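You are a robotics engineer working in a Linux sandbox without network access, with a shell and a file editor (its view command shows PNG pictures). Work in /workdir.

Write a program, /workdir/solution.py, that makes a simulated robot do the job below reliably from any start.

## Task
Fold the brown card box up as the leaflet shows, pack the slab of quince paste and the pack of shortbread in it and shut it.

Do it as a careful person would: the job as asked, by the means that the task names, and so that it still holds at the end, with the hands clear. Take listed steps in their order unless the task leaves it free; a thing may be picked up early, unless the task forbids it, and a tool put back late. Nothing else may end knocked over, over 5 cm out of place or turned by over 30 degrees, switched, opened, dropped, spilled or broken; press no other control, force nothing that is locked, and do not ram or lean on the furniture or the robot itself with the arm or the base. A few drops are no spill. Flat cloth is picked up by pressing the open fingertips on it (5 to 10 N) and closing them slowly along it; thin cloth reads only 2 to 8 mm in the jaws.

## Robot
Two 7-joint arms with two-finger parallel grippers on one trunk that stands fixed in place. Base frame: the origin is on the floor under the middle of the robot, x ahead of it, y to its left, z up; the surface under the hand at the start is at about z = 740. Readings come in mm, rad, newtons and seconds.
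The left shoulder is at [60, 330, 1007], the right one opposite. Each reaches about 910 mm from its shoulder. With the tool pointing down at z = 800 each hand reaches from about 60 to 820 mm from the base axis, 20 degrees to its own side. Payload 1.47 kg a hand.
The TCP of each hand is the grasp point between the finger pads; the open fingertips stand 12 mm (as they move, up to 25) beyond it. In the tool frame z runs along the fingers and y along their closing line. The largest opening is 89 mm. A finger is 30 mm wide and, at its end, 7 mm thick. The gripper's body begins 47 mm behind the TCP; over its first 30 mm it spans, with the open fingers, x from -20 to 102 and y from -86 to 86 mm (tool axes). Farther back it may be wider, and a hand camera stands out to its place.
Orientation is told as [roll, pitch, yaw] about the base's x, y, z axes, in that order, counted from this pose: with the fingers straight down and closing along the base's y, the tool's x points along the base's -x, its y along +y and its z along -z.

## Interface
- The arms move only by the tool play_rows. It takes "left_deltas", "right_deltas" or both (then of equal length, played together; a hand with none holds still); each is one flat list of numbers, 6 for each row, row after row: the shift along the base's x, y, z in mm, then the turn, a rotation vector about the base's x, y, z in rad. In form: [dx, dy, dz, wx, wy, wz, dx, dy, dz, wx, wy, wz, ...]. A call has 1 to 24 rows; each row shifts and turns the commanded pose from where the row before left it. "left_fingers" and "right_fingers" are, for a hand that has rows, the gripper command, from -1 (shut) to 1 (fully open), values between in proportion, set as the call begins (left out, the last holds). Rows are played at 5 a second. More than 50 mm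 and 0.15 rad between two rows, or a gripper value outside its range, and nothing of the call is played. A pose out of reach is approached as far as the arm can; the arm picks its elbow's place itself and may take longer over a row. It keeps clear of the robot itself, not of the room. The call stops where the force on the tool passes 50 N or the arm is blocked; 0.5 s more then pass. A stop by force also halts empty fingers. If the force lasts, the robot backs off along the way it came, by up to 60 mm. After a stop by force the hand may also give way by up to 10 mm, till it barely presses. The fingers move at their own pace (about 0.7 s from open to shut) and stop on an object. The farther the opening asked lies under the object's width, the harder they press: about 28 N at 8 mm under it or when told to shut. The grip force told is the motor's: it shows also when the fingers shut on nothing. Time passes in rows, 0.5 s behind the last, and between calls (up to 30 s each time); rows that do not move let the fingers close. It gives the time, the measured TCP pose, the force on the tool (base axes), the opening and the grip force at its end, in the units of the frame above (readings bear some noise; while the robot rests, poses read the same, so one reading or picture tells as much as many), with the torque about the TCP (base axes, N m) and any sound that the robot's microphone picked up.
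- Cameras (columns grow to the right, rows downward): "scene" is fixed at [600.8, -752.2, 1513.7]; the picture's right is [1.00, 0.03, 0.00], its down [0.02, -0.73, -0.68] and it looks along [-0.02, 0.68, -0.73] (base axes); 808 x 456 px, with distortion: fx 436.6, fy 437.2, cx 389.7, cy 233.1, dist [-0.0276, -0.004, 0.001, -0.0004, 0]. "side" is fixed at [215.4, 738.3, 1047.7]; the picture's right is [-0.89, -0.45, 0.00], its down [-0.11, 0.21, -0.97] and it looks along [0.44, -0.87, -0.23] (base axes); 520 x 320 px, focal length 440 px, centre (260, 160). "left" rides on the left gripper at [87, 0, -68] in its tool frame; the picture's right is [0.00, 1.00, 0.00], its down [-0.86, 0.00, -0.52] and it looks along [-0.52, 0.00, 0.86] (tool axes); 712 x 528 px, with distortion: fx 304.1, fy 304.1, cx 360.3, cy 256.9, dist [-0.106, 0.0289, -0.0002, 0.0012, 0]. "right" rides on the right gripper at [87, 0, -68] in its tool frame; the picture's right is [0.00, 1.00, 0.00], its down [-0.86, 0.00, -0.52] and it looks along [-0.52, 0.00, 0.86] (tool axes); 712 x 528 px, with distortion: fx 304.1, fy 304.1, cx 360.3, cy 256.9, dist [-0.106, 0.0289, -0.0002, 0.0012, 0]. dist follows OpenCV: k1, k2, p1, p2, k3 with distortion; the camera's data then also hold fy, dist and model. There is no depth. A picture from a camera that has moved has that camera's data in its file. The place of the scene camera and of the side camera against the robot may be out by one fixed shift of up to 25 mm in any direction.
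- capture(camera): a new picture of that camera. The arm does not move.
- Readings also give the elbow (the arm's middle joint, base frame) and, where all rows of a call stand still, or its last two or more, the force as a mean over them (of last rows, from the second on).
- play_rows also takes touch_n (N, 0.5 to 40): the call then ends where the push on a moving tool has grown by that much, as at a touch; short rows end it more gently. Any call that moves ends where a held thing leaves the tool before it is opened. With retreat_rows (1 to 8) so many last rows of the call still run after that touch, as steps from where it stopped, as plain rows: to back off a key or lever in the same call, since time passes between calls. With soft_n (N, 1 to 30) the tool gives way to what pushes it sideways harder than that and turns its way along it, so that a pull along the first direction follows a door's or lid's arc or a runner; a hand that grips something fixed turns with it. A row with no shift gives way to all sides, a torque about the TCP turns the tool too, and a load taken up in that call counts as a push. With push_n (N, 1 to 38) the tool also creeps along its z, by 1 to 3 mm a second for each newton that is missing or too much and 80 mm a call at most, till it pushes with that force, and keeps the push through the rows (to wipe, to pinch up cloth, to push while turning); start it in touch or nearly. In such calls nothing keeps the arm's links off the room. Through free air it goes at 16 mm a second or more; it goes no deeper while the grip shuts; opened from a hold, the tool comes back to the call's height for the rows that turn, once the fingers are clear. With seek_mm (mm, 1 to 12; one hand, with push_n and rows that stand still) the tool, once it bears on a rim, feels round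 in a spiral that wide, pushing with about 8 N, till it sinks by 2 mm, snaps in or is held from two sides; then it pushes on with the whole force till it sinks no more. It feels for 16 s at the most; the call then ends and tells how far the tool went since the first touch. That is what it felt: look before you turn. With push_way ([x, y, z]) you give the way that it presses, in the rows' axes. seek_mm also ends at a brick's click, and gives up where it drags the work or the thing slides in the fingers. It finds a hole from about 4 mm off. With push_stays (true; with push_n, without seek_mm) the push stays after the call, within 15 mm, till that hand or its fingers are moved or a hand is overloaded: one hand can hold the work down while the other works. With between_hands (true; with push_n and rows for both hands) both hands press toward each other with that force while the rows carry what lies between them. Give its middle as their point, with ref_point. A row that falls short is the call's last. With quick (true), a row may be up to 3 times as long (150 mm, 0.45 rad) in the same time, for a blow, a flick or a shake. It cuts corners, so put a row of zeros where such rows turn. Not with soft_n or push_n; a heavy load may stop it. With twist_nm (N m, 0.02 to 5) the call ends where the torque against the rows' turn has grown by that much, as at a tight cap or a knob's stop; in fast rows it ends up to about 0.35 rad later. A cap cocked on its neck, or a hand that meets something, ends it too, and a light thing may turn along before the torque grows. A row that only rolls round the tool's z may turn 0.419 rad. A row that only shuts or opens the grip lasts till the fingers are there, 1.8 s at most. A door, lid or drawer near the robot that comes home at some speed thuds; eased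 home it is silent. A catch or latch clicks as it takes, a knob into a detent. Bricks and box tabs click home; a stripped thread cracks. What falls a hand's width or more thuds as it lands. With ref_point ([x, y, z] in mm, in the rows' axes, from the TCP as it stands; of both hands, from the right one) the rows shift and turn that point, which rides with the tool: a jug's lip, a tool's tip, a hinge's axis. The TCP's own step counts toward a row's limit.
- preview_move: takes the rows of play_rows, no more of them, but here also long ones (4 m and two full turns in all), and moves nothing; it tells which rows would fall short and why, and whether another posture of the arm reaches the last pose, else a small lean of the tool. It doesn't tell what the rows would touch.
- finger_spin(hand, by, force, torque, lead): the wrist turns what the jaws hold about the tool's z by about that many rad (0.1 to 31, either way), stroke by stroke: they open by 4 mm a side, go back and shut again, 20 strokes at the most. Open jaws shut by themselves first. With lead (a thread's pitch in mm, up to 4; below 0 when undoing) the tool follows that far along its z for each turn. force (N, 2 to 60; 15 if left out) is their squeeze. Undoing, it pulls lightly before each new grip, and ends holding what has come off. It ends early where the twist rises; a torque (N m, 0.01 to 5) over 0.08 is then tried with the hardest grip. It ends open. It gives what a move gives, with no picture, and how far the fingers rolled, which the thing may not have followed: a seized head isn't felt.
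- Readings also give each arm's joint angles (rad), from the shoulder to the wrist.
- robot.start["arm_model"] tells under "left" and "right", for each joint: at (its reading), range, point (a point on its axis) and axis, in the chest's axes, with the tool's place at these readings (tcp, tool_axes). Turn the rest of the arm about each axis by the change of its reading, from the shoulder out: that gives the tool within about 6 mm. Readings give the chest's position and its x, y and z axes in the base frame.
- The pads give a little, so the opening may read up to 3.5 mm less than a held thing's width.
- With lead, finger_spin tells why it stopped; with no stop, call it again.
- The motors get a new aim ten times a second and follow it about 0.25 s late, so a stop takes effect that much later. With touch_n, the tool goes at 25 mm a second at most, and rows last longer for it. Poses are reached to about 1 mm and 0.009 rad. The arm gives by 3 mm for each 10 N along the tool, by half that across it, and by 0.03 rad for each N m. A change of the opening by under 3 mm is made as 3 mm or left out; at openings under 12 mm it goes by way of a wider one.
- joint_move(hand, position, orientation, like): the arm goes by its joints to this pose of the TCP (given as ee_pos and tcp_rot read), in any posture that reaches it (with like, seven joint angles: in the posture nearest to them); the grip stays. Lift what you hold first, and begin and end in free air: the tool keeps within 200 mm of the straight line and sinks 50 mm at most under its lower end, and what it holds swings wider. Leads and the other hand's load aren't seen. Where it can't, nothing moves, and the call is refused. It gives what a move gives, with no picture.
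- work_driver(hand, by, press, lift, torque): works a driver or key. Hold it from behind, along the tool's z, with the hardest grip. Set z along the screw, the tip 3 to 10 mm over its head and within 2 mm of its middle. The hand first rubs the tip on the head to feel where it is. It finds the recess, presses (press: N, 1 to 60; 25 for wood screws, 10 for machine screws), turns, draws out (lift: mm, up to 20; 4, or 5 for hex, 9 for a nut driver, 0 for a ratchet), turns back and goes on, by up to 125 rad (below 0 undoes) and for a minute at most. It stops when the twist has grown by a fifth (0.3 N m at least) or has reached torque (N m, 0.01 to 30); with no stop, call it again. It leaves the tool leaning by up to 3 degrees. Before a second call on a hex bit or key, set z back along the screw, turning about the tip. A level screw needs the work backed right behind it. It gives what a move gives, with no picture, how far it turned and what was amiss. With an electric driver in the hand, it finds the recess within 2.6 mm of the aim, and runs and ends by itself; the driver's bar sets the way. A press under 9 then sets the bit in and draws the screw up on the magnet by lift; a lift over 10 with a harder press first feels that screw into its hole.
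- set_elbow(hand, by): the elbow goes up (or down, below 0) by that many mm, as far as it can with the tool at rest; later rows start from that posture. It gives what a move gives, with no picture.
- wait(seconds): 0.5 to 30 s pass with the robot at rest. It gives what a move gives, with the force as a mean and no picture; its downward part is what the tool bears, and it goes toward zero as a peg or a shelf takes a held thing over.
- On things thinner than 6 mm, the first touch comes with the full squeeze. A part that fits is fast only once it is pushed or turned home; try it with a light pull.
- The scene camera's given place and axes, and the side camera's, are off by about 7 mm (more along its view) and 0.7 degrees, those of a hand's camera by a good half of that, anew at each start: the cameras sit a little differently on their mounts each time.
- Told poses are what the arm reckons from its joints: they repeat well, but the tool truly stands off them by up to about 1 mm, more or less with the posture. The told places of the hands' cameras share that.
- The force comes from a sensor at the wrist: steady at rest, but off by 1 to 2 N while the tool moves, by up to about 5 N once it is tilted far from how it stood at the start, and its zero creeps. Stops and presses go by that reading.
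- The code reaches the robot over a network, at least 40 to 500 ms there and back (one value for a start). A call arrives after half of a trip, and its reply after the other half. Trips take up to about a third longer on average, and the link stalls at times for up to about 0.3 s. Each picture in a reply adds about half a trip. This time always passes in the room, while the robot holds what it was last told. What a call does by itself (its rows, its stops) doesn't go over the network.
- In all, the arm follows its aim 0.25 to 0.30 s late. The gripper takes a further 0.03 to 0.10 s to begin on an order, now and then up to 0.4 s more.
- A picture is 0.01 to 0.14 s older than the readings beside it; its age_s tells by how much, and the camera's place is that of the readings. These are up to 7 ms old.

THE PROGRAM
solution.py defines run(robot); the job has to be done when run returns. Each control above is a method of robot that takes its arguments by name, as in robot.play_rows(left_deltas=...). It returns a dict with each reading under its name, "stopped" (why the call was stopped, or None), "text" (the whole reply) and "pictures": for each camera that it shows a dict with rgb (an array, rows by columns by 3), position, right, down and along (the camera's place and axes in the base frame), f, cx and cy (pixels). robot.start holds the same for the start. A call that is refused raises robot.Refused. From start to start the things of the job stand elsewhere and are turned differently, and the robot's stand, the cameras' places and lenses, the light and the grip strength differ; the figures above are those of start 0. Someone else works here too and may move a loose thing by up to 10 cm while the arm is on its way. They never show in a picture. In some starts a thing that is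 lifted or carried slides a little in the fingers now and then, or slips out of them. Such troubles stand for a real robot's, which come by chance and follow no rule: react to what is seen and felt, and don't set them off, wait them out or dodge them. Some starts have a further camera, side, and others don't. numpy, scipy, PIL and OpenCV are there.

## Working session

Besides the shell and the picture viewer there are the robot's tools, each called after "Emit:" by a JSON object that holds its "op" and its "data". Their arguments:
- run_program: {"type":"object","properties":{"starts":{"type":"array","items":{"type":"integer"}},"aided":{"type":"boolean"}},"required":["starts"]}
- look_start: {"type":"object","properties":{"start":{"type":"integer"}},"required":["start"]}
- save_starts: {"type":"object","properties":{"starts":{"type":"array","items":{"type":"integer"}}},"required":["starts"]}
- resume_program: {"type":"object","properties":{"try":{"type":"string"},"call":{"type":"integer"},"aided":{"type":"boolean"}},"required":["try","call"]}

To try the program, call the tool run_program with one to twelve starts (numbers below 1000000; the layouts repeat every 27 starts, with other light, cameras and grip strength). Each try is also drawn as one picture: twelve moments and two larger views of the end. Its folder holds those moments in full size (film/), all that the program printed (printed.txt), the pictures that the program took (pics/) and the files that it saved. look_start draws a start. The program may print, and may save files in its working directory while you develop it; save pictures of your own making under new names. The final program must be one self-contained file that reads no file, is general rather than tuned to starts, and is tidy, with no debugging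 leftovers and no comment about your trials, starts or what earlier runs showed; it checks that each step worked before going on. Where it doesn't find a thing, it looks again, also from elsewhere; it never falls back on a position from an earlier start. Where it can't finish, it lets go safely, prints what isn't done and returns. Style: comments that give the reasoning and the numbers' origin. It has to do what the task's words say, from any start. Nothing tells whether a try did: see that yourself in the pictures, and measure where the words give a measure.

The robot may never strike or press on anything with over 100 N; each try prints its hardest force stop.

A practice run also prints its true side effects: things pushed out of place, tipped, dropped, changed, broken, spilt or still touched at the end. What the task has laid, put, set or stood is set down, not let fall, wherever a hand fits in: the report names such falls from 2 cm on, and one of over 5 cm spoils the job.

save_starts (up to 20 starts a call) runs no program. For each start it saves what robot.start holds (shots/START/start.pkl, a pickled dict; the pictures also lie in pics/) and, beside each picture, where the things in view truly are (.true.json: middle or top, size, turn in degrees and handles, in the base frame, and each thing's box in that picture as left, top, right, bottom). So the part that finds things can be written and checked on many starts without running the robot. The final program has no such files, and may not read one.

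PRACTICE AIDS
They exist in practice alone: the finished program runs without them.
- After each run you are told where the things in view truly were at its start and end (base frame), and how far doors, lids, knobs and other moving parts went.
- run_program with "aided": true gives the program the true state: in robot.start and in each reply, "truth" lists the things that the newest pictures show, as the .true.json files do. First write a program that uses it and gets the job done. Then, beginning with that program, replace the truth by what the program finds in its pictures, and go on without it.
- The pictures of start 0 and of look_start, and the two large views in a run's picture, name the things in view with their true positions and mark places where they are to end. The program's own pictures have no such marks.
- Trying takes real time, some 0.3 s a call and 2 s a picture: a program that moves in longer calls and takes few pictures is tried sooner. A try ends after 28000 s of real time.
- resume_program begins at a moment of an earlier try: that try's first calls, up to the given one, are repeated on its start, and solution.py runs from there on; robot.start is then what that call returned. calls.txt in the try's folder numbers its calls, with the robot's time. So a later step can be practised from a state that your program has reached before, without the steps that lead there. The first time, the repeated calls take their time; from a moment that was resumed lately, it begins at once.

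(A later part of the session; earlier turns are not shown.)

```bash
cd /workdir; r=$(ls -d runs/* | tail -1); awk '/== pack/{p=1} p' $r/log.txt | grep -E "^==|>>|   slab|tilted|FAIL|DONE|failed|TOUCH|STOP|grasp:|fit False" | cut -c1-80 | awk '{k=$1 $2 $9 $10 $11; if (k!=pk) print; pk=k}' | head -90
```

```text
== pack 314 763s
315 grasp:1310 H(135 506 108) f(0 0 0) w78  
   slab slab True 0.90 622 -381 32 true 621 -382 748 33.0 tilt 0
320 grasp:1313 H(134 506 2) f(0 0 0) w78  
321 grasp:1315 H(135 506 2) f(0 0 0) w52  
>> DROP at 0 -50 0
   slab slab True 0.75 451 162 4 true 453 164 751 5.0 tilt 0
   slab pack True 0.70 501 469 114 true 504 468 748 -66.0 tilt 0
328 grasp:1310 F(-3 -48 111) f(-0 -0 0) w64  | 457 115 3 t0 FR=90 TO=81 IN=98 FL
   slab slab True 0.82 451 164 4 true 453 164 751 5.0 tilt 0
333 grasp:1313 F(-4 -49 54) f(-0 -0 1) w64 TOUCH 
334 grasp:1318 F(-4 -49 54) f(-0 -0 1) w64  
335 grasp:1319 F(-3 -49 154) f(0 0 0) w64  
   slab slab True 0.74 451 162 5 true 453 164 751 5.0 tilt 0
   slab pack True 0.71 501 469 114 true 504 468 748 -66.0 tilt 0
342 hold:993 H(0 205 5) f(-0 -0 1) w30 TOUCH 
   slab slab True 0.82 451 164 4 true 453 164 751 5.0 tilt 0
351 slide_slab:862 F(-4 -49 19) f(-0 0 0) w0 Hf(-1 -1 20) TOUCH 
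   slab slab True 0.75 457 131 8 true 458 131 751 8.0 tilt 0
   slab pack True 0.71 501 469 114 true 504 468 748 -66.0 tilt 0
360 grasp:1310 F(0 -16 110) f(0 -0 0) w64  | 457 115 3 t0 FR=90 TO=81 IN=98 FL?6
   slab slab True 0.87 457 131 8 true 458 131 751 8.0 tilt 0
365 grasp:1313 F(-1 -16 4) f(0 -0 0) w64  
366 grasp:1315 F(-1 -16 4) f(0 -1 0) w52  
== carry_in 366 850s
   slab slab True 0.80 456 133 4 true 459 132 823 3.0 tilt 0
373 carry_in:1345 F(1 -19 4) f(-0 0 2) w52 TOUCH 
   slab slab True 0.89 457 133 4 true 459 133 751 4.0 tilt 0
== pack 377 866s
378 grasp:1310 F(67 -352 108) f(0 -0 -0) w78  | 457 115 3 t0 FR=90 TO=81 IN=98 F
   slab pack True 0.68 503 470 114 true 504 468 748 -66.0 tilt 0
383 grasp:1313 F(69 -352 2) f(-0 -0 0) w78  
384 grasp:1315 F(68 -353 2) f(-0 -0 0) w52  
>> DROP at 0 70 0
   slab pack False 0.40 503 470 114 true 464 51 769 4.0 tilt 90
391 grasp:1310 H(-88 368 110) f(-0 0 0) w64  | 457 115 3 t0 FR=90 TO=81 IN=98 FL
   slab pack False 0.00 391 -257 90 true 464 51 769 4.0 tilt 90
   tilted True 460 54 22
443 slide_slab:862 F(-1 62 54) f(-0 -0 0) w0 TOUCH 
   slab pack False 0.40 458 94 22 true 461 81 760 4.0 tilt 160
pack failed the pack of shortbread is not packed
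== pack 449 997s
450 grasp:1310 F(-0 35 110) f(-0 0 -0) w64  | 457 115 3 t0 FR=90 TO=81 IN=98 FL?
   slab pack True 0.76 456 82 4 true 461 81 760 4.0 tilt 160
455 grasp:1313 F(-5 34 15) f(0 -0 1) w64 TOUCH 
456 grasp:1318 F(-5 34 15) f(0 -0 1) w64  
457 grasp:1319 F(-5 33 115) f(0 -0 -0) w64  
   slab pack False 0.40 455 81 4 true 461 81 760 4.0 tilt 160
464 hold:993 H(0 205 5) f(-0 -0 -0) w30 TOUCH 
   slab pack True 0.76 457 81 4 true 461 81 760 4.0 tilt 160
473 slide_slab:862 F(-5 35 30) f(-0 0 0) w0 Hf(-1 0 18) TOUCH 
   slab pack False 0.40 460 62 4 true 461 81 760 4.0 tilt 161
481 grasp:1310 F(0 35 111) f(-0 0 0) w64  | 457 115 3 t0 FR=90 TO=81 IN=98 FL?63
   slab pack True 0.76 456 81 4 true 461 81 760 4.0 tilt 161
486 grasp:1313 F(-5 33 15) f(-0 -0 1) w64 TOUCH 
487 grasp:1318 F(-5 33 15) f(-0 0 1) w64  
488 grasp:1319 F(-5 33 115) f(-0 0 -0) w64  
   slab pack False 0.40 455 81 4 true 461 81 760 4.0 tilt 161
495 hold:993 H(-0 205 5) f(0 -0 0) w30 TOUCH 
   slab pack True 0.76 457 81 4 true 461 81 760 4.0 tilt 161
504 slide_slab:862 F(-5 35 30) f(-0 -0 0) w0 Hf(0 -1 19) TOUCH 
   slab pack False 0.40 461 61 4 true 461 81 760 4.0 tilt 161
512 grasp:1310 F(-0 34 110) f(0 -0 0) w64  | 457 115 3 t0 FR=90 TO=81 IN=98 FL?6
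   slab pack True 0.77 456 81 4 true 461 81 760 4.0 tilt 161
517 grasp:1313 F(-6 35 15) f(-0 1 2) w64 TOUCH 
518 grasp:1318 F(-5 34 15) f(-1 1 2) w64  
519 grasp:1319 F(-5 34 115) f(0 0 -0) w64  
   slab pack False 0.40 455 81 4 true 462 81 760 4.0 tilt 161
526 hold:993 H(-0 205 5) f(-0 0 0) w30 TOUCH 
   slab pack True 0.77 457 81 4 true 462 80 760 4.0 tilt 161
535 slide_slab:862 F(-5 34 30) f(0 0 -0) w0 Hf(-1 0 19) TOUCH 
   slab pack False 0.40 460 61 4 true 461 81 751 4.0 tilt 180
544 grasp:1310 F(1 34 111) f(1 0 0) w63  | 457 115 3 t0 FR=90 TO=81 IN=98 FL?63 
   slab pack True 0.79 460 82 4 true 461 81 751 4.0 tilt 180
549 grasp:1313 F(0 34 15) f(-0 0 1) w64 TOUCH 
550 grasp:1318 F(-0 34 15) f(1 -0 1) w64  
551 grasp:1319 F(-0 34 115) f(0 0 0) w63  
   slab pack False 0.40 460 81 4 true 461 81 751 4.0 tilt 180
558 hold:993 H(-0 206 5) f(-0 -0 1) w30 TOUCH 
   slab pack True 0.80 461 81 4 true 461 81 751 4.0 tilt 180
567 slide_slab:862 F(2 36 19) f(-1 0 0) w0 Hf(-1 -0 19) TOUCH 
   slab pack False 0.40 460 62 4 true 460 65 751 6.0 tilt 180
575 grasp:1310 F(-1 48 110) f(-0 0 0) w64  | 457 115 3 t0 FR=90 TO=81 IN=98 FL?6
   slab pack True 0.92 459 66 6 true 460 65 751 6.0 tilt 180
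580 grasp:1313 F(-2 49 8) f(-0 -0 1) w64 TOUCH 
581 grasp:1315 F(-1 49 10) f(-0 -2 5) w52  
>> DROP at 0 285 0
   slab pack False 0.39 459 66 6 true 474 -153 751 7.0 tilt 180
pack failed the pack of shortbread is not packed
FAILED the pack of shortbread is not packed
```

```bash
cd /workdir; grep "   slab pack" runs/073*/log.txt runs/072*/log.txt | awk '$NF>45' | awk '{print $4,$5,$6,$7,$8,"|",$10,$11,$NF}' | awk '$2>0.5' | sort | uniq -c | sort -k3,3 | awk '{printf "%s; ", $0} NR%3==0{print ""}' | tr -s ' ' | head -30
```

```text
 1 False 0.51 458 94 22 | 461 81 160; 1 False 0.51 472 -7 6 | 473 -6 180; 1 False 0.51 503 470 114 | 474 -59 90; 
 1 False 0.52 460 81 4 | 461 81 180; 1 False 0.52 466 15 4 | 468 14 180; 1 False 0.52 466 22 2 | 468 14 180; 
 1 False 0.52 471 -7 4 | 472 -5 180; 1 False 0.52 487 -347 2 | 470 -18 90; 1 False 0.54 471 -5 6 | 472 -5 180; 
 1 False 0.56 503 470 114 | 474 -59 90; 1 False 0.57 487 -347 2 | 470 -18 90; 1 False 0.58 821 -44 22 | 464 51 90; 
 1 True 0.58 476 -94 3 | 475 -95 180; 1 False 0.59 460 62 4 | 460 65 180; 1 True 0.61 472 -2 4 | 473 -2 180; 
 1 True 0.62 473 -94 4 | 475 -95 180; 1 True 0.63 475 -94 3 | 475 -95 180; 1 True 0.63 821 -44 22 | 464 51 90; 
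 2 True 0.63 820 -44 22 | 464 51 90; 1 True 0.64 473 -153 8 | 474 -153 180; 1 True 0.64 820 -44 22 | 464 51 90; 
 2 True 0.64 821 -43 22 | 464 51 90; 1 True 0.65 391 -257 90 | 464 51 90; 1 True 0.69 454 81 4 | 461 81 160; 
 1 True 0.70 460 79 4 | 462 81 161; 1 True 0.70 460 80 4 | 461 81 161; 1 True 0.70 460 80 5 | 461 81 160; 
 1 True 0.71 455 81 4 | 461 81 161; 1 True 0.71 455 81 4 | 462 80 161; 1 True 0.72 455 81 4 | 461 81 160; 
 2 True 0.74 455 81 4 | 461 81 161; 1 True 0.75 461 80 4 | 461 81 180; 1 True 0.76 456 81 4 | 461 81 161; 
 1 True 0.76 456 82 4 | 461 81 160; 1 True 0.76 457 81 4 | 461 81 160; 1 True 0.76 457 81 4 | 461 81 161; 
 1 True 0.76 466 14 4 | 468 14 180; 1 True 0.77 456 81 4 | 461 81 161; 1 True 0.77 457 81 4 | 462 80 161; 
 1 True 0.77 460 81 4 | 461 81 180; 1 True 0.77 466 15 4 | 468 14 180; 1 True 0.78 460 80 4 | 461 81 180; 
 1 True 0.78 467 14 4 | 468 14 180; 1 True 0.79 460 82 4 | 461 81 180; 1 True 0.79 468 14 4 | 468 14 180; 
 2 True 0.79 467 14 4 | 468 14 180; 1 True 0.80 459 80 5 | 461 81 160; 1 True 0.80 460 81 4 | 461 81 180; 
 1 True 0.80 461 81 4 | 461 81 180; 2 True 0.81 459 80 4 | 461 81 161; 1 True 0.86 472 -4 6 | 472 -5 180; 
 1 True 0.86 472 -5 6 | 473 -6 180; 1 True 0.87 472 -4 7 | 472 -5 180; 1 True 0.88 471 -4 6 | 472 -5 180; 
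 1 True 0.88 471 -5 6 | 472 -5 180; 1 True 0.89 459 66 6 | 460 65 180; 1 True 0.89 460 67 6 | 460 65 180; 
 1 True 0.89 472 -6 6 | 473 -6 180; 1 True 0.91 471 -4 6 | 472 -5 180; 1 True 0.91 472 -6 6 | 473 -6 180; 
 1 True 0.92 459 66 6 | 460 65 180; 1 True 0.92 471 -4 6 | 472 -5 180; 1 True 0.92 471 9 4 | 472 9 180; 
```

```bash
cd /workdir && cat final.sh && cat mk.sh && wc -l p1.py p2.py p3.py p4.py dev.py exp.py && cat p4.py
```

```text
python3 - <<'P'
import re
parts=[open(f'p{i}.py').read().strip('\n') for i in (1,2,3,4)]
s='\n\n\n'.join(parts)+'\n'
s=''.join(l for l in s.splitlines(True) if not re.match(r'\s*self\.(counts|score) = ',l))
open('solution.py','w').write(s)
P
python3 -m py_compile solution.py; wc -l solution.py; md5sum solution.py
cat p1.py p2.py p3.py p4.py dev.py exp.py > solution.py; python3 -m py_compile solution.py
  291 p1.py
  159 p2.py
  304 p3.py
  741 p4.py
  125 dev.py
   43 exp.py
 1663 total
# ------------------------------------------------------------------------------------------------
# The job

DWELL = 12.0    # s. A crease keeps half of its fold at once, and somewhat more if held for this long:
KEEPS = 0.58
FORK = 43.0     # opening of a hand that stands astride a corner of the blank
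HOLD = 36.0     # the holding hand's press: the table's grip then outweighs most of a folding push


class Crease:
    """Hand poses round a level crease that lies on the table; `out` points along the flat panel."""

    def __init__(self, box, at, out, spin):
        self.box, self.at, self.out, self.spin = box, vec(*at, 0), vec(*out, 0), spin

    def outwards(self):
        return self.box.axes() @ self.out

    def pad(self, distance, height, lean=4.0, width=OPEN, which=1):
        """The tip of the outer pad (which=1) or of the inner one (-1), so far out and so high."""
        point = self.at + distance * self.out + height * UP
        return self.box.pose(point, self.spin, lean * self.out[:2], width, which * width / 2 * self.out[:2])

    def on_panel(self, angle, radius, lean, width, which=1, drop=0.0):
        """That pad's tip against its face of the panel, when the panel stands at `angle`."""
        distance, height = radius * polar(angle) + CARD / 2 * polar(angle - 90 * which)
        return self.pad(distance, height + CARD / 2 - drop, lean, width, which)


class Job:
    def __init__(self, robot):
        self.rig = Rig(robot)
        self.arms = self.rig.left, self.rig.right
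        self.eyes = Eyes(self.rig)
        self.box = Box()
        self.goods = [Slab('slab of quince paste', QUINCE), Slab('pack of shortbread', SHORTBREAD)]
        self.packed = []
        self.front_arm = self.lid_arm = None

    def other(self, arm):
        return self.rig.right if arm is self.rig.left else self.rig.left

    # --- looking --------------------------------------------------------------------------------

    def survey(self):
        """Find the box and the goods from above; what is not seen is sought from other places."""
        pictures = []
        for spot in ((520, 250), (600, 450), (470, 130)):
            self.rig.play({arm: arm.path(arm.raised(170), arm.outlook(*spot), step=40) for arm in self.arms})
            for arm in self.arms:
                pictures.append(self.eyes.take(arm))
                arm.keep_unwound()
            self.eyes.map_table(pictures)
            missing = [] if self.eyes.find_box(self.box, pictures) else ['box']
            missing += [slab.name for slab in self.goods if slab not in self.packed and not self.seek(slab, pictures)]
            if not missing:
                return
        raise Failed(f'the {missing[0]} is nowhere to be seen')

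    def seek(self, slab, pictures):
        """Find a slab on the table or, if it has been dropped there, any way up on or by the box."""
        slab.floor, slab.looks, slab.tilted = 0.0, slab.faces[0], False
        found = self.eyes.find_slab(slab, pictures, vec(620, 0), 750)
        if self.box.is_flat() or found and not self.box.covers(slab.place):
            return found
        slab.floor = CARD
        for slab.looks in slab.faces:
            if self.eyes.find_slab(slab, pictures, self.box.world((0, 110, 0))[:2], 300, least=0.62) or found:
                return True
        others = [outline for other in self.goods if other is not slab for outline in other.outlines()]
        region = (distance_to(painted(self.box.outlines())) < 45) & (distance_to(painted(others)) > 12)
        return self.eyes.find_tilted(slab, pictures, region & (MAP_X > self.eyes.table_edge))

    def look(self, arm, share=0.3):
        """Correct the box's place by a picture; False if the box is not where it was."""
        return self.eyes.fit(self.box, [self.eyes.take(arm)], share)

    def check_fold(self, arm, name, angles):
        """How far a crease stands folded, or None if it stands at none of these angles."""
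        return self.eyes.measure_fold(self.box, name, self.eyes.take(arm), angles)

    # --- getting ready --------------------------------------------------------------------------

    def find_all(self):
        for arm in self.arms:
            arm.unwind()
        self.survey()
        self.front_arm, self.lid_arm = self.arms[::-1] if self.box.mirror > 0 else self.arms

    def work_place(self):
        """Near the edge, so that the far side is in reach and clear of the leaflet."""
        return vec(self.eyes.table_edge + np.clip(590 - self.eyes.table_edge, 65, 108), -120 * self.box.mirror, 0)

    def nearer_arm(self, slab):
        return self.rig.left if slab.place[1] > self.box.place[1] + 74 * self.box.mirror else self.rig.right

    def slide_slab(self, arm, slab, target):
        """Drag a slab by its top: the pads grip it better than the table does. A tilted one falls flat."""
        def at(height):
            return hand_pose(slab.point(height), 0, lean)

        lean = arm.lean_to_reach(slab.place)
        arm.travel(at(110), 150, width=OPEN)
        if not slab.tilted and not self.approach(arm, slab, at, (90, 55)):
            return
        arm.move(arm.aim, width=0)
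        arm.move(at(SLAB[2] + 30), step=8)
        if arm.touch(at(SLAB[2] - 5 - slab.floor)):
            arm.load(6 * UP, rows=4)
            arm.push(-UP, 6, arm.path(shifted(arm.aim, np.r_[target - slab.place[:2], 0]), step=10))
            slab.place[:2] = target
        arm.let_off(60 * UP)

    def swept_ground(self):
        """The map's cells that the blank and the pushing fingers pass over on the way to the work place."""
        forks = [np.c_[middle + vec((0, 0), (30, 16), (30, -16)) @ vec(out, (out[1], -out[0])), np.zeros(3)]
                 for middle, out in self.corners_to_push()]
        stages = [Box(place, self.box.mirror) for place in np.linspace(self.box.place, self.work_place(), 12)]
        return painted([outline for box in stages for outline in box.outlines() + list(box.world(forks))])

    def clear_the_way(self):
        """Slide each of the goods that is in the blank's way to the nearest free place within reach."""
        for _ in range(6):
            room = distance_to(self.swept_ground())
            in_the_way = [slab for slab in self.goods if room[painted(slab.outlines())].min() < 30]
            if not in_the_way:
                return
            slab = in_the_way[0]
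            arm = self.nearer_arm(slab)
            free = self.eyes.bare | (distance_to(painted(slab.outlines())) < 25)
            radius = np.linalg.norm(SLAB[:2]) / 2
            fits = (room > radius + 40) & (distance_to(~free) > radius + 10)
            fits &= np.hypot(MAP_X - arm.shoulder[0], MAP_Y - arm.shoulder[1]) < 670
            fits &= (MAP_Y - slab.place[1]) * arm.side > -20
            if not fits.any():
                raise Failed(f'no free place for the {slab.name}')
            best = np.argmin(np.hypot(MAP_X - slab.place[0], MAP_Y - slab.place[1])[fits])
            self.slide_slab(arm, slab, vec(MAP_X[fits][best], MAP_Y[fits][best]))
            self.survey()
        raise Failed('the goods could not be moved clear of the blank')

    def corners_to_push(self):
        """For the front hand and the lid hand: the corner to push the blank by, and the way out from it."""
        error = self.work_place() - self.box.place
        # How far each end must go across the blank. Pushing one end swings the other back by 0.4 of it.
        across = error[:2] @ polar(self.box.place[2] + error[2] / 2)
        across = across - self.box.mirror * np.radians(error[2]) * vec(-175, 325)
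        front, lid = np.where(across + 0.4 * across[::-1] > 0, -1, 1)
        return (vec(65 * front, -190.5), unit(vec(front, -1))), (vec(57 * lid, 339), unit(vec(lid, 1)))

    def corner_fork(self, arm, middle, out):
        """Poses for a hand whose two fingertips stand on the table astride a corner of the blank's end.

        One fingertip is at the side edge; the other stays 3 mm off the end, for squeezed card buckles.
        """
        su, sv = np.sign(out)
        lean = np.linalg.norm(arm.lean_to_reach(self.box.world((*(middle + 30 * out), 0))))
        lean = -1.2 * lean * su * out       # only along the fingers' width, so that both tips stay down

        def at(place, back=0.0, height=0.0):
            point = (*(middle + back * out), height)
            return Box(place, self.box.mirror).pose(point, 45 * su * sv, lean, FORK, -FINGER_WIDE / 2 * out)
        return at

    def push_blank(self):
        """Push the blank along by two corners; fingertips on top of it would only slip."""
        start, target = self.box.place.copy(), self.work_place()
        error = target - start
        forks = {arm: self.corner_fork(arm, *corner)
                 for arm, corner in zip((self.front_arm, self.lid_arm), self.corners_to_push())}
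        if self.rig.play({arm: arm.path(at(start, 18, 200), at(start, 18, 40), at(start, 18, 26), step=35)
                          for arm, at in forks.items()}, dict.fromkeys(forks, FORK)):
            return
        if self.rig.play({arm: arm.path(at(start, 18, 9), step=4) for arm, at in forks.items()}, touch_n=4.0):
            return      # something has been put there meanwhile
        for arm, at in forks.items():
            arm.tare()
            # Just clear of the table. A corner may overhang it, and then the hand has nothing to touch.
            arm.move(shifted(arm.aim, 0.6 * UP) if arm.touch(at(start, 18, -3)) else at(start, 18, 1.3))
        count = int(max(np.linalg.norm(error[:2]) / 8, abs(error[2]) / 1.5)) + 2
        stages = [(start, back) for back in (12, 6, 0)] + [(place, 0) for place in np.linspace(start, target, count)]
        stages += [(target, 0), (target, 5), (target, 10)]
        self.rig.play({arm: [arm.aim + at(*stage) - at(start, 18) for stage in stages] for arm, at in forks.items()},
                      touch_n=8.0)

    def place_blank(self):
        for slack in (1, 1, 1, 1.5, 2, 2.5):
            self.clear_the_way()
            if np.all(abs(self.work_place() - self.box.place) < slack * vec(6, 15, 2)):
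                return
            self.push_blank()
            self.survey()
        raise Failed('the blank could not be slid to the work place')

    def calibrate(self):
        """Look at the blank from three sides with each hand; that shows how the cameras sit."""
        pictures = []
        for arm, views in ((self.lid_arm, ((0, 90, 150, -90), (-10, 150, 200, 0), (0, 150, 120, 90))),
                           (self.front_arm, ((0, -20, 120, 90), (-10, -30, 200, 0), (0, -30, 130, -90)))):
            self.park(self.other(arm))
            for u, v, z, spin in views:
                arm.travel(self.box.pose((u, v, z), spin), 150, width=OPEN)
                pictures.append(self.eyes.take(arm))
        return self.eyes.fit(self.box, pictures, 0.85, (10.0, 10.0, 3.0), mounts=True)

    def get_ready(self):
        for _ in range(3):
            self.place_blank()
            if self.calibrate():
                return
            self.survey()
        raise Failed('the blank could not be measured')

    def park(self, arm, spin=0.0):
        arm.travel(self.box.pose((-20, 450 if arm is self.lid_arm else -310, 200), spin), 170)

    # --- holding --------------------------------------------------------------------------------

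    def hold(self, arm, v, lean, width=30.0, force=HOLD, level=None):
        """Press the card down at (0, v), leaning along v, away from where the other hand works."""
        def at(height):
            return self.box.pose((0, v, level + height), 90 * np.sign(lean), (0, lean), width)

        if level is None:
            level = CARD + FINGER_WIDE / 2 * abs(polar(lean)[1])    # a leaning finger stands on its corner
        for attempt in range(6):
            # From low down, the hand's shadow may hide the outline; so every second look is from higher up.
            arm.travel(at(200 if attempt % 2 else 90), 130, width=width)
            if self.look(arm, 0.5):
                break
            if attempt % 2:
                self.survey()
                if self.box.is_flat():
                    self.get_ready()
                self.park(self.other(arm))
        else:
            raise Failed('the box was lost from sight')
        arm.move(at(90), at(8), step=15)
        if not arm.touch(at(-8), 3.0):
            raise Failed('the box was not under the holding hand')
        arm.bear_down(force)

    def brace(self, holder, reaction):
        """Set the sideways force on the holding hand, so that a push does not shift the blank."""
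        for _ in range(3):
            error = holder.force() - reaction
            if np.linalg.norm(error[:2]) < 2.5 and error[2] > 0.8 * holder.press:
                break
            aim = shifted(holder.aim, holder.compliance() @ (error * (1, 1, 0)))
            holder.attempt(*[aim] * 4, push_n=holder.press, push_way=[0.0, 0.0, -1.0], push_stays=True)

    # --- folding --------------------------------------------------------------------------------

    def meet_edge(self, arm, crease, length):
        """Set the outer pad down beside a flat panel and bring it up to the panel's edge."""
        arm.move(crease.pad(length + 7, 30), crease.pad(length + 7, 5), step=15, width=OPEN)
        arm.touch(crease.pad(length + 7, -2), step=1)
        arm.push(-crease.outwards(), 4)

    def prise(self, arm, holder, crease, length, force, angle):
        """No finger gets under flat card: press a pad against its edge and lift it by friction."""
        out = crease.outwards()
        arm.travel(crease.pad(length + 7, 90), 110, width=OPEN)
        self.brace(holder, -7 * out)
        for _ in range(4):
            self.look(arm)
            self.meet_edge(arm, crease, length)
            arm.load(force * out, rows=5)
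            arc = [length * (polar(a) - (1, 0)) @ vec(out, UP) for a in np.linspace(0, angle, 19)[1:]]
            arm.push(-out, force, [shifted(arm.aim, shift) for shift in arc])
            lifted = arm.force() @ out > 3
            arm.let_off(20 * out + (0 if lifted else 15) * UP)
            if lifted:
                self.brace(holder, -2 * out)
                return
            arm.move(crease.pad(length + 7, 90))
        raise Failed('a panel slipped off the pad each time')

    def scoop(self, arm, crease, length, width):
        """Slide a leaning finger along the table and in under the edge of a panel that has been prised."""
< truncated lines 298-460 >
...e(self.box, (0, -HALF), (0, -1), 0)
        self.rig.heard = ''
        for _ in range(3):
            self.raise_front(crease)
            if self.crease_wall_top(crease):
                break
            self.box.folds.update(front=0.0, top=0.0)
        else:
            raise Failed('the front wall could not be raised')
        for attempt in range(3):
            self.tuck_inner_wall(crease, again=attempt > 0)
            if self.press_tabs_home():
                break
        else:
            raise Failed('the tabs of the inner wall did not click into their slots')
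        self.park(self.front_arm, -90)
        self.lid_arm.let_off(110 * UP)

    def hold_front_wall(self):
        self.hold(self.front_arm, -HALF - CARD / 2, -30, force=20, level=RIM)

    def flap_crease(self):
        return Crease(self.box, (0, LID_END), (0, 1), 0)

    def lift_lid(self, top, dwell, least):
        """Lift the lid by its flap to `top` degrees, till it stays at `least` or more by itself.

        Of the two creases in line, it is the back wall's that gives, for it has the longer lever.
        """
        arm, crease, width = self.lid_arm, self.flap_crease(), 36.0

        def at(angle, back=0.0):
            # The hand lags the flap a little, which keeps the wrist within reach.
            slope = 0.75 * angle + max(self.box.folds['flap'], 33)
            v, z = (HALF, CARD / 2) + (WALL + LID - 0.5) * polar(angle) + (18 + back) * polar(slope)
            return self.box.pose((-30, v, z), 0, (0, 90 - slope))

        for _ in range(3):
            stands = self.box.folds['back']
            if stands + self.box.folds['flap'] < 45:
                # The table leaves no room to pinch a flap that lies so flat: scoop its edge up first.
                arm.travel(crease.pad(FLAP + 10, 70, 35, width), 130, width=width)
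                self.look(arm)
                self.scoop(arm, crease, FLAP - 1, width)
                arm.move(crease.pad(23, 48, 42, width), at(21), step=4)
                stands = 21
            else:
                arm.travel(at(stands, 80), 130, width=width)
                self.look(arm)
                arm.move(at(stands), step=12)
            arm.move(at(stands), width=0)
            arm.move(*[at(a) for a in np.linspace(stands, top, 25)[1:]])
            self.rig.wait(dwell)
            arm.move(*[at(a) for a in np.linspace(top, 25, 11)[1:]])
            arm.move(at(25), width=40)
            arm.move(at(25, 80))
            if (self.check_fold(arm, 'back', np.arange(-2, 50, 1.0)) or 0) >= least:
                return
        raise Failed('the back wall would not stay raised')

    def raise_back_wall(self):
        """Stand the back wall up with the lid in line above it. The flap, bent up a little, is the handle."""
        self.park(self.lid_arm)
        self.hold(self.front_arm, 165, -25)
        self.prise(self.lid_arm, self.front_arm, self.flap_crease(), FLAP, 17, 45)
        self.front_arm.let_off(120 * UP)
        self.box.folds['flap'] = 21.0
        self.hold_front_wall()
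        self.lift_lid(98, dwell=1.0, least=10)
        self.park(self.lid_arm, 90)
        self.front_arm.let_off(90 * UP)

    def fold_wings_and_flap(self):
        """The table backs the lid meanwhile: one finger of the holding hand is on it, one in the tray.

        The wings must stand square by themselves to pass inside the side walls. The flap is left
        springy, for only its push on the inner wall keeps the lid down.
        """
        arm, holder = self.lid_arm, self.front_arm
        self.hold(holder, 115, 0, width=OPEN)
        self.box.folds['back'] = 0.0
        for su in (1, -1):
            crease = Crease(self.box, (su * LID_HALF, 255), (su, 0), 90)
            self.fold_up(arm, holder, ('wing', su), crease, WING, 34, 17, over=155, least=86)
        arm.travel(self.flap_crease().pad(FLAP + 10, 90, 12, 35), 110, width=35)
        self.fold_up(arm, holder, 'flap', self.flap_crease(), FLAP, 37, 17, over=108, least=54)
        self.park(arm)
        holder.let_off(130 * UP)
        self.box.folds.update(back=1.0, lid=2.0)    # held flat so long, they hardly spring up again
        self.park(holder)

    # --- packing --------------------------------------------------------------------------------

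    def approach(self, arm, slab, pose_at, heights):
        """Come down over a slab in stages and look at each; False if it is no longer there."""
        for height in heights:
            arm.move(pose_at(height), step=20)
            before = slab.place.copy()
            seen = self.eyes.find_slab(slab, [self.eyes.take(arm)], before[:2], 120, least=0.42)
            if not seen or np.linalg.norm((slab.place - before)[:2]) > 20:
                arm.move(shifted(arm.aim, 80 * UP))
                return False
        arm.tare()
        return True

    def grasp(self, arm, slab):
        """Take a slab across its width; False if it was not where it had been seen, or a finger met something."""
        def at(height):
            return hand_pose(slab.point(height), spin + wrapped(slab.place[2] - spin, 180), width=SLAB[1])

        spin = wrapped(slab.place[2], 180)
        near_box = self.box.covers(slab.place, margin=110)
        width = SLAB[1] + (12 if near_box else 26)
        arm.travel(at(110), 190, width=width)
        if not self.approach(arm, slab, at, (90, 62 if near_box else 32)):
            return False
        arm.touch(at(4), 3.0, step=4)
        if arm.pose()[2] < at(9)[2]:        # by a wall the fingers' links stop the hand a little early
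            arm.move(arm.aim, width=SLAB[1] - 9)
            if abs(arm.read('width') - SLAB[1]) < 5:
                return True
        arm.move(arm.aim, width=width)
        arm.move(shifted(arm.aim, 100 * UP))
        return False

    def carry_in(self, arm, slab, v_down, v_end):
        """Carry a slab into the tray and set it down; False if it slipped out on the way."""
        def at(v, height):
            return self.box.pose((0, v, CARD + 4 + height), 0, width=SLAB[1]) - askew

        def lost(*poses, **options):
            stopped = arm.attempt(*poses, carrying=True, **options)
            return stopped in ('slip', 'blocked') or arm.read('width') < SLAB[1] - 5

        askew = np.zeros(6)
        lifted = np.r_[arm.aim[:2], at(v_down, 70)[2], arm.aim[3:]]      # no higher than it takes to clear the walls
        if lost(shifted(arm.aim, 12 * UP), step=4) or lost(lifted, at(v_down, 70), step=20):
            return False
        # The slab may have slid along between the fingers.
        picture = self.eyes.take(arm)
        self.eyes.fit(self.box, [picture], 0.3)
        slab.floor = CARD + 70
        if self.eyes.find_slab(slab, [picture], arm.aim[:2], 50, least=0.42) and abs(slab.place[0] - arm.aim[0]) > 5:
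            askew[0] = slab.place[0] - arm.aim[0]
        arm.tare()
        if lost(at(v_down, 70)) or lost(at(v_down, 4), step=5, touch_n=4.0):
            return False
        arm.attempt(shifted(arm.aim, (v_end - v_down) * self.box.axes()[:, 1]), step=4, carrying=True)
        arm.touch(at(v_end, -4), step=1.5)
        arm.move(arm.aim, width=SLAB[1] + 7)
        arm.move(shifted(arm.aim, 100 * UP), step=20)
        return True

    def lies_in_tray(self, arm, slab, v):
        """Look whether a slab lies flat and square in its half of the tray."""
        slab.floor = CARD
        if not self.eyes.find_slab(slab, [self.eyes.take(arm)], self.box.world((0, v, 0))[:2], 40):
            return False
        off = self.box.local(slab.place) - (0, v)
        return abs(off[0]) < 12 and abs(off[1]) < 15 and abs(wrapped(slab.place[2] - self.box.place[2], 180)) < 8

    def make_room(self, arm, slab, v_tray):
        """Slide a slab that has fallen too near the box's walls away from them."""
        u, v = place = self.box.local(slab.place)
        if slab.tilted:
            wall = min((-HALF, HALF, LID_END + 10), key=lambda wall: abs(v - wall))
            self.slide_slab(arm, slab, self.box.world((u, v + 40 * np.sign(v - wall), 0))[:2])
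        elif self.box.covers(slab.place):
            # The slab would take the light box along.
            if arm is self.lid_arm:
                self.hold_front_wall()
            else:
                self.hold(self.lid_arm, 205, 10, force=20)
            self.slide_slab(arm, slab, self.box.world((0, v_tray if v < HALF else HALF + WALL + LID / 2, 0))[:2])
            self.other(arm).let_off(90 * UP)
        else:
            target = self.box.world((*(place + 50 * unit(vec(u, v - np.clip(v, 0, LID_END - HALF)))), 0))[:2]
            self.slide_slab(arm, slab, np.maximum(target, (self.eyes.table_edge + 75, -np.inf)))

    def pack(self, slab, v_down, v_end):
        """Lower a slab into the tray at `v_down`, where the hand's links clear the walls; leave it at `v_end`."""
        hemmed_in = False
        for _ in range(9):
            arm, before, missed = self.nearer_arm(slab), slab.place[:2].copy(), False
            if np.linalg.norm(before - arm.shoulder) > 700:
                self.slide_slab(arm, slab, arm.shoulder + 660 * unit(before - arm.shoulder))
            elif hemmed_in or slab.tilted:
                self.make_room(arm, slab, v_down + 6)
            elif not self.grasp(arm, slab):
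                missed = True
            elif self.carry_in(arm, slab, v_down, v_end) and self.lies_in_tray(arm, slab, v_end):
                self.packed.append(slab)
                self.park(arm)
                return
            self.survey()
            hemmed_in = missed and np.linalg.norm(slab.place[:2] - before) < 15
        raise Failed(f'the {slab.name} is not packed')

    # --- shutting -------------------------------------------------------------------------------

    def on_lid(self, gape, along, off=CARD / 2):
        """(v, z) of a place on the lid when it is `gape` degrees from shut and the back wall stands."""
        return (HALF, WALL + CARD / 2) + along * polar(180 - gape) + off * polar(90 - gape)

    def pusher(self, point, lean=30.0, width=OPEN):
        """The lid hand, with the back of its leading fingertip at (v, z)."""
        return self.box.pose((0, *point), 0, (0, lean), width, (0, -width / 2 - FINGER_THICK))

    def closing(self, gape):
        """The lid hand on the lid. Low down it turns with the lid, its rear finger behind the back wall."""
        lean = min(30, gape + 8)
        low = ((OPEN + FINGER_THICK) * polar(lean)[0] - 3) / polar(min(gape, 22))[0]
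        return self.pusher(self.on_lid(gape, np.interp(gape, (45, 80), (low, 131))), lean)

    def swing_lid_over(self):
        def behind_lid(angle, radius, width):
            return self.pusher((HALF, CARD / 2) + radius * polar(angle) + CARD / 2 * polar(angle - 90), width=width)

        arm = self.lid_arm
        self.hold_front_wall()
        self.lift_lid(75, DWELL, least=5)       # from 5 degrees on, the shut fingers get under its end
        arm.travel(self.pusher((345, 100), width=0), 170, width=0)
        arm.move(self.pusher((325, 10), width=0), step=15)
        arm.move(*[behind_lid(*at, 0) for at in ((2.7, 210), (15, 203), (30, 195), (50, 183))], step=7)
        arm.move(*[behind_lid(63, 190, OPEN)] * 3, width=OPEN)
        arm.move(behind_lid(75, 188, OPEN), behind_lid(90, 186, OPEN), step=11)
        arm.move(*[self.closing(gape) for gape in np.arange(85, 32, -2.5)])
        self.front_arm.let_off(self.box.axes() @ (0, -45, 80))

    def tuck_flap(self):
        """The front hand guides the flap in behind the front wall while the lid hand lowers the lid."""
        arm, other = self.lid_arm, self.front_arm

        def guide(point):
            return self.box.pose((0, *point), -90, (0, -30), 40, (0, FINGER_WIDE / 2))

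        def on_flap(fold):
            return guide(self.on_lid(22, LID, 0) + 32 * polar(158 + fold) + CARD / 2 * polar(68 + fold))

        arm.move(*[self.closing(gape) for gape in range(32, 21, -2)])
        other.move(on_flap(30), step=10)
        other.move(*[on_flap(fold) for fold in np.linspace(30, 105, 16)])
        gapes = np.linspace(21, 12, 10)
        self.rig.play({arm: [self.closing(gape) for gape in gapes],
                       other: [guide((-70.5, np.interp(gape, (17, 22), (71, 85)))) for gape in gapes]})
        other.move(guide((-85, 75)), guide((-150, 140)), step=6)
        arm.attempt(*[self.closing(gape) for gape in range(11, -2, -1)], touch_n=20.0)
        self.rig.wait(5)
        # Back the same way, so that the back wall stays backed. A lid that has not caught follows the
        # finger, and then hides the table beyond the front wall.
        arm.move(*[self.closing(gape) for gape in range(0, 33, 2)])
        picture = self.eyes.take(arm)
        beyond = self.box.world([[(u, *self.on_lid(gape, LID - 5)) for u in range(45, 71, 5)] for gape in range(8, 15)])
        return cardness(picture.colours(picture.pixels(beyond))).mean() < 0

    def looks_shut(self, height):
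        """Of a shut box 65 % or more of the model's outline is found; with the lid sprung open, under 40 %."""
        arm = self.lid_arm
        arm.move(self.box.pose((0, 90, height), 0))
        self.box.folds.update(back=88.0, lid=93.0, flap=87.0)
        return self.look(arm, 0.5) and (self.check_fold(arm, 'lid', np.arange(45, 97, 1.0)) or 0) > 82

    def shut_lid(self):
        self.swing_lid_over()
        for _ in range(3):
            if self.tuck_flap():
                break
        if not (self.looks_shut(170) or self.looks_shut(260)):
            raise Failed('the lid does not stay shut')
        for arm in self.arms:
            self.park(arm)

    def steps(self):
        """The leaflet's steps in their order, with the goods packed before the last."""
        return [('find the things', self.find_all), ('slide the blank into reach', self.get_ready),
                ('fold the sides up', self.fold_sides), ('fold the ears in', self.fold_ears),
                ('roll the front wall over', self.fold_front), ('raise the back wall', self.raise_back_wall),
                ('fold the wings and the flap', self.fold_wings_and_flap),
                ('pack the quince paste', lambda: self.pack(self.goods[0], -18, -19)),
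                ('pack the shortbread', lambda: self.pack(self.goods[1], 48, 38)), ('shut the lid', self.shut_lid)]


def run(robot):
    job = Job(robot)
    steps = job.steps()
    for number, (_, step) in enumerate(steps):
        try:
            step()
        except (Failed, robot.Refused) as trouble:
            print(f'Stopped, for {trouble}. Not done:', '; '.join(what for what, _ in steps[number:]))
            break
    else:
        print('The box is folded, packed and shut.')
        return
    for arm in sorted(job.arms, key=lambda arm: arm.press):     # the holding hand goes last
        try:
            arm.let_go()
        except (Failed, robot.Refused) as trouble:
            print(f'The {arm.name} hand is not clear: {trouble}')
```

```bash
cd /workdir && cat t20.py; grep -n "def covers" -A10 p2.py p3.py; grep -n "def find_slab" -A45 p3.py
```

```text
import sys
exec(open('data.py').read()); exec(open('p4.py').read())
run='runs/063_start70'
S=[json.loads(l) for l in open(run+'/states.jsonl')]; st=S[0][2]
M=[m for m in pics(run) if m['tag'].startswith('survey')]
j=Job.__new__(Job); j.eyes=Eyes(None); j.eyes.table_edge=st['edge']; j.goods=[Slab('q',QUINCE),Slab('s',SHORTBREAD)]; j.goods[0].place=vec(*st['goods'][0][0])
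for a,b in zip(M[::2],M[1::2]):
    P=[]
    for m in (a,b):
        cam=Camera(); k=0 if m['cam']=='left' else 1; cam.mount,cam.table=vec(*st['cams'][k][0]),vec(*st['cams'][k][1]); P.append(Picture(data(m),cam))
    j.box=Box(m['est'],m['mirror']); j.box.folds.update(fo(m['estfolds'])); g=j.goods[1]; g.place=vec(0,0,0)
    ok=j.seek(g,P); t=m['T'].get('pack of shortbread',{})
    print(m['n'],ok,g.place.round(),g.floor,len(g.looks),g.tilted,round(j.eyes.score,2),t.get('centre'),t.get('tilt'))
p2.py:88:    def covers(self, place, margin=0.0):
p2.py-89-        """Whether a level place is within the tray or on the open lid, or within `margin` of them."""
p2.py-90-        u, v = self.local(place)
p2.py-91-        return abs(u) < HALF + margin and -HALF - margin < v < LID_END + margin
p2.py-92-
p2.py-93-    def pose(self, point, spin, lean=(0.0, 0.0), width=0.0, offset=(0.0, 0.0)):
p2.py-94-        """As hand_pose, with everything given in box axes."""
p2.py-95-        pose = hand_pose(point, spin, lean, width, offset)
p2.py-96-        return np.r_[self.world(pose[:3]), self.mirror * spin + self.place[2], self.axes()[:2, :2] @ pose[4:]]
p2.py-97-
p2.py-98-    def frames(self):
129:    def find_slab(self, slab, centre, span):
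130-        """Search coarsely, then finely. Returns the correlation, or 0 if the hues are wrong, and the place."""
131-        place = np.r_[centre, 0.0]
132-        for cell, turns in ((CELL, (0, 180, 7.5)), (2.0, (-6, 7, 1.5)), (1.0, (-1.5, 2, 0.5))):
133-            pattern, yaws = slab_pattern(slab, cell), place[2] + np.arange(*turns)
134-            score, place = self.match(pattern, toned, cell, np.r_[place[:2], slab.top()], span, yaws)
135-            span = 2 * cell
136-        points = grid(SLAB[:2] / 2 + 7, cell) @ turn(place[2]).T + (*place[:2], slab.top())
137-        hues = (toned(self.colours(self.pixels(points))) - pattern)[7:-7, 7:-7, :2]
138-        return score * (np.median(np.linalg.norm(hues, axis=2)) < 0.42), place
139-
140-    def flutes(self, box, name):
141-        """Contrast of the row of flutes along where the model has this panel's outer edge."""
142-        corners = PANELS[name][3]
143-        corners = corners[abs(corners[:, 0]) == abs(corners[:, 0]).max()]
144-        edge = np.linspace(*corners, int(np.linalg.norm(corners[1] - corners[0]) / (FLUTE / 8)))[4:-4]
145-        rotation, shift = box.frames()[name]
146-        light = self.colours(self.pixels(edge @ rotation.T + shift)[None])[0, :, 2]
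147-        ripple = np.minimum(abs(light[4:-4] - (light[:-8] + light[8:]) / 2), 0.5)
148-        seen = np.isfinite(ripple) & (np.maximum(light[4:-4], light[8:]) > -1.3)
149-        return ripple[seen].sum() / max(seen.sum(), len(ripple) / 2)
150-
151-    def find_edges(self, box, table_edge, reach):
152-        """Look for card's edge against the table within `reach` pixels of the model's outline.
153-
154-        Returns the numbers of the rim's points that were found, their pixels and the outline's
155-        normals there, and how many points ought to have been found.
156-        """
157-        eye, _ = self.frame()
158-        points, ways = box.rim()
159-        outwards = np.cross(ways, points - eye)
160-        outwards /= np.linalg.norm(outwards, axis=1)[:, None]
161-        outwards[box.in_line(eye, points + 0.2 * outwards)] *= -1
162-        behind = eye + (points - eye) * (eye[2] - TABLE) / np.maximum(eye[2] - points[:, 2:], 1)
163-        at = self.pixels(points)
164-        good = (behind[:, 0] > table_edge + 4) & np.all((at > 8) & (at < vec(*self.logs.shape[1::-1]) - 8), 1)
165-        good &= np.linalg.norm(points - eye, axis=1) < 450 + (eye[2] - TABLE) / 2
166-        for gap in (0.2, 3, 7):
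167-            good &= ~box.in_line(eye, points + gap * outwards)
168-        numbers = np.flatnonzero(good)
169-        if len(numbers) == 0:
170-            return numbers, np.zeros((0, 2)), np.zeros((0, 2)), 0
171-        at = at[numbers]
172-        along = self.pixels(points[numbers] + ways[numbers]) - at
173-        along /= np.linalg.norm(along, axis=1)[:, None]
174-        normals = along[:, ::-1] * (1, -1)
--
265:    def find_slab(self, slab, pictures, centre, span, least=0.55):
266-        """Look for a slab within `span` of a place; its own place changes only if it is found.
267-
268-        A slab in free view correlates by over 0.65; less is asked where walls or fingers hide part of it.
269-        """
270-        score, place = max((picture.find_slab(slab, centre, span) for picture in pictures), key=lambda match: match[0])
271-        self.score = score
272-        if score > least:
273-            slab.place = place
274-        return score > least
275-
276-    def find_tilted(self, slab, pictures, region):
277-        """Look in a region of the map for a white sleeve that stands higher than a lying slab's would."""
278-        white = [[is_white(picture.from_above(height)) for picture in pictures[-2:]] for height in (35, 45, 55)]
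279-        cells = np.all(white, 1).any(0) & region        # at its true height both cameras put it in one place
280-        slab.tilted = cells.sum() * CELL ** 2 > 300     # mm2; on edge the sleeve shows about 1000
281-        if slab.tilted:
282-            slab.place[:2] = np.median(MAP_X[cells]), np.median(MAP_Y[cells])
283-            slab.floor = CARD + SLAB[1] - SLAB[2]
284-        return slab.tilted
285-
286-    def measure_fold(self, box, name, picture, angles):
287-        """Try the angles for one crease, and keep the best. Returns it, or None if none fits.
288-
289-        Sides, ears and wings are told by the flutes in their outer edge (contrast 0.25 to 0.5,
290-        against 0.17 where there is no edge); the other panels by their outline.
291-        """
292-        before, fluted, scores = box.folds[name], not isinstance(name, str), []
293-        for box.folds[name] in angles:
294-            scores.append(picture.flutes(box, name) if fluted else len(picture.find_edges(box, self.table_edge, 2)[0]))
295-        scores = np.array(scores, float) - (0 if fluted else np.median(scores))
296-        self.score = scores.max()
297-        if scores.max() < (0.19 if fluted else 8):
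298-            box.folds[name] = before
299-            return None
300-        weights = np.maximum(scores - 0.7 * scores.max(), 0) * (abs(angles - angles[scores.argmax()]) < 7)
301-        box.folds[name] = weights @ angles / weights.sum()
302-        return box.folds[name]
303-
304-
```

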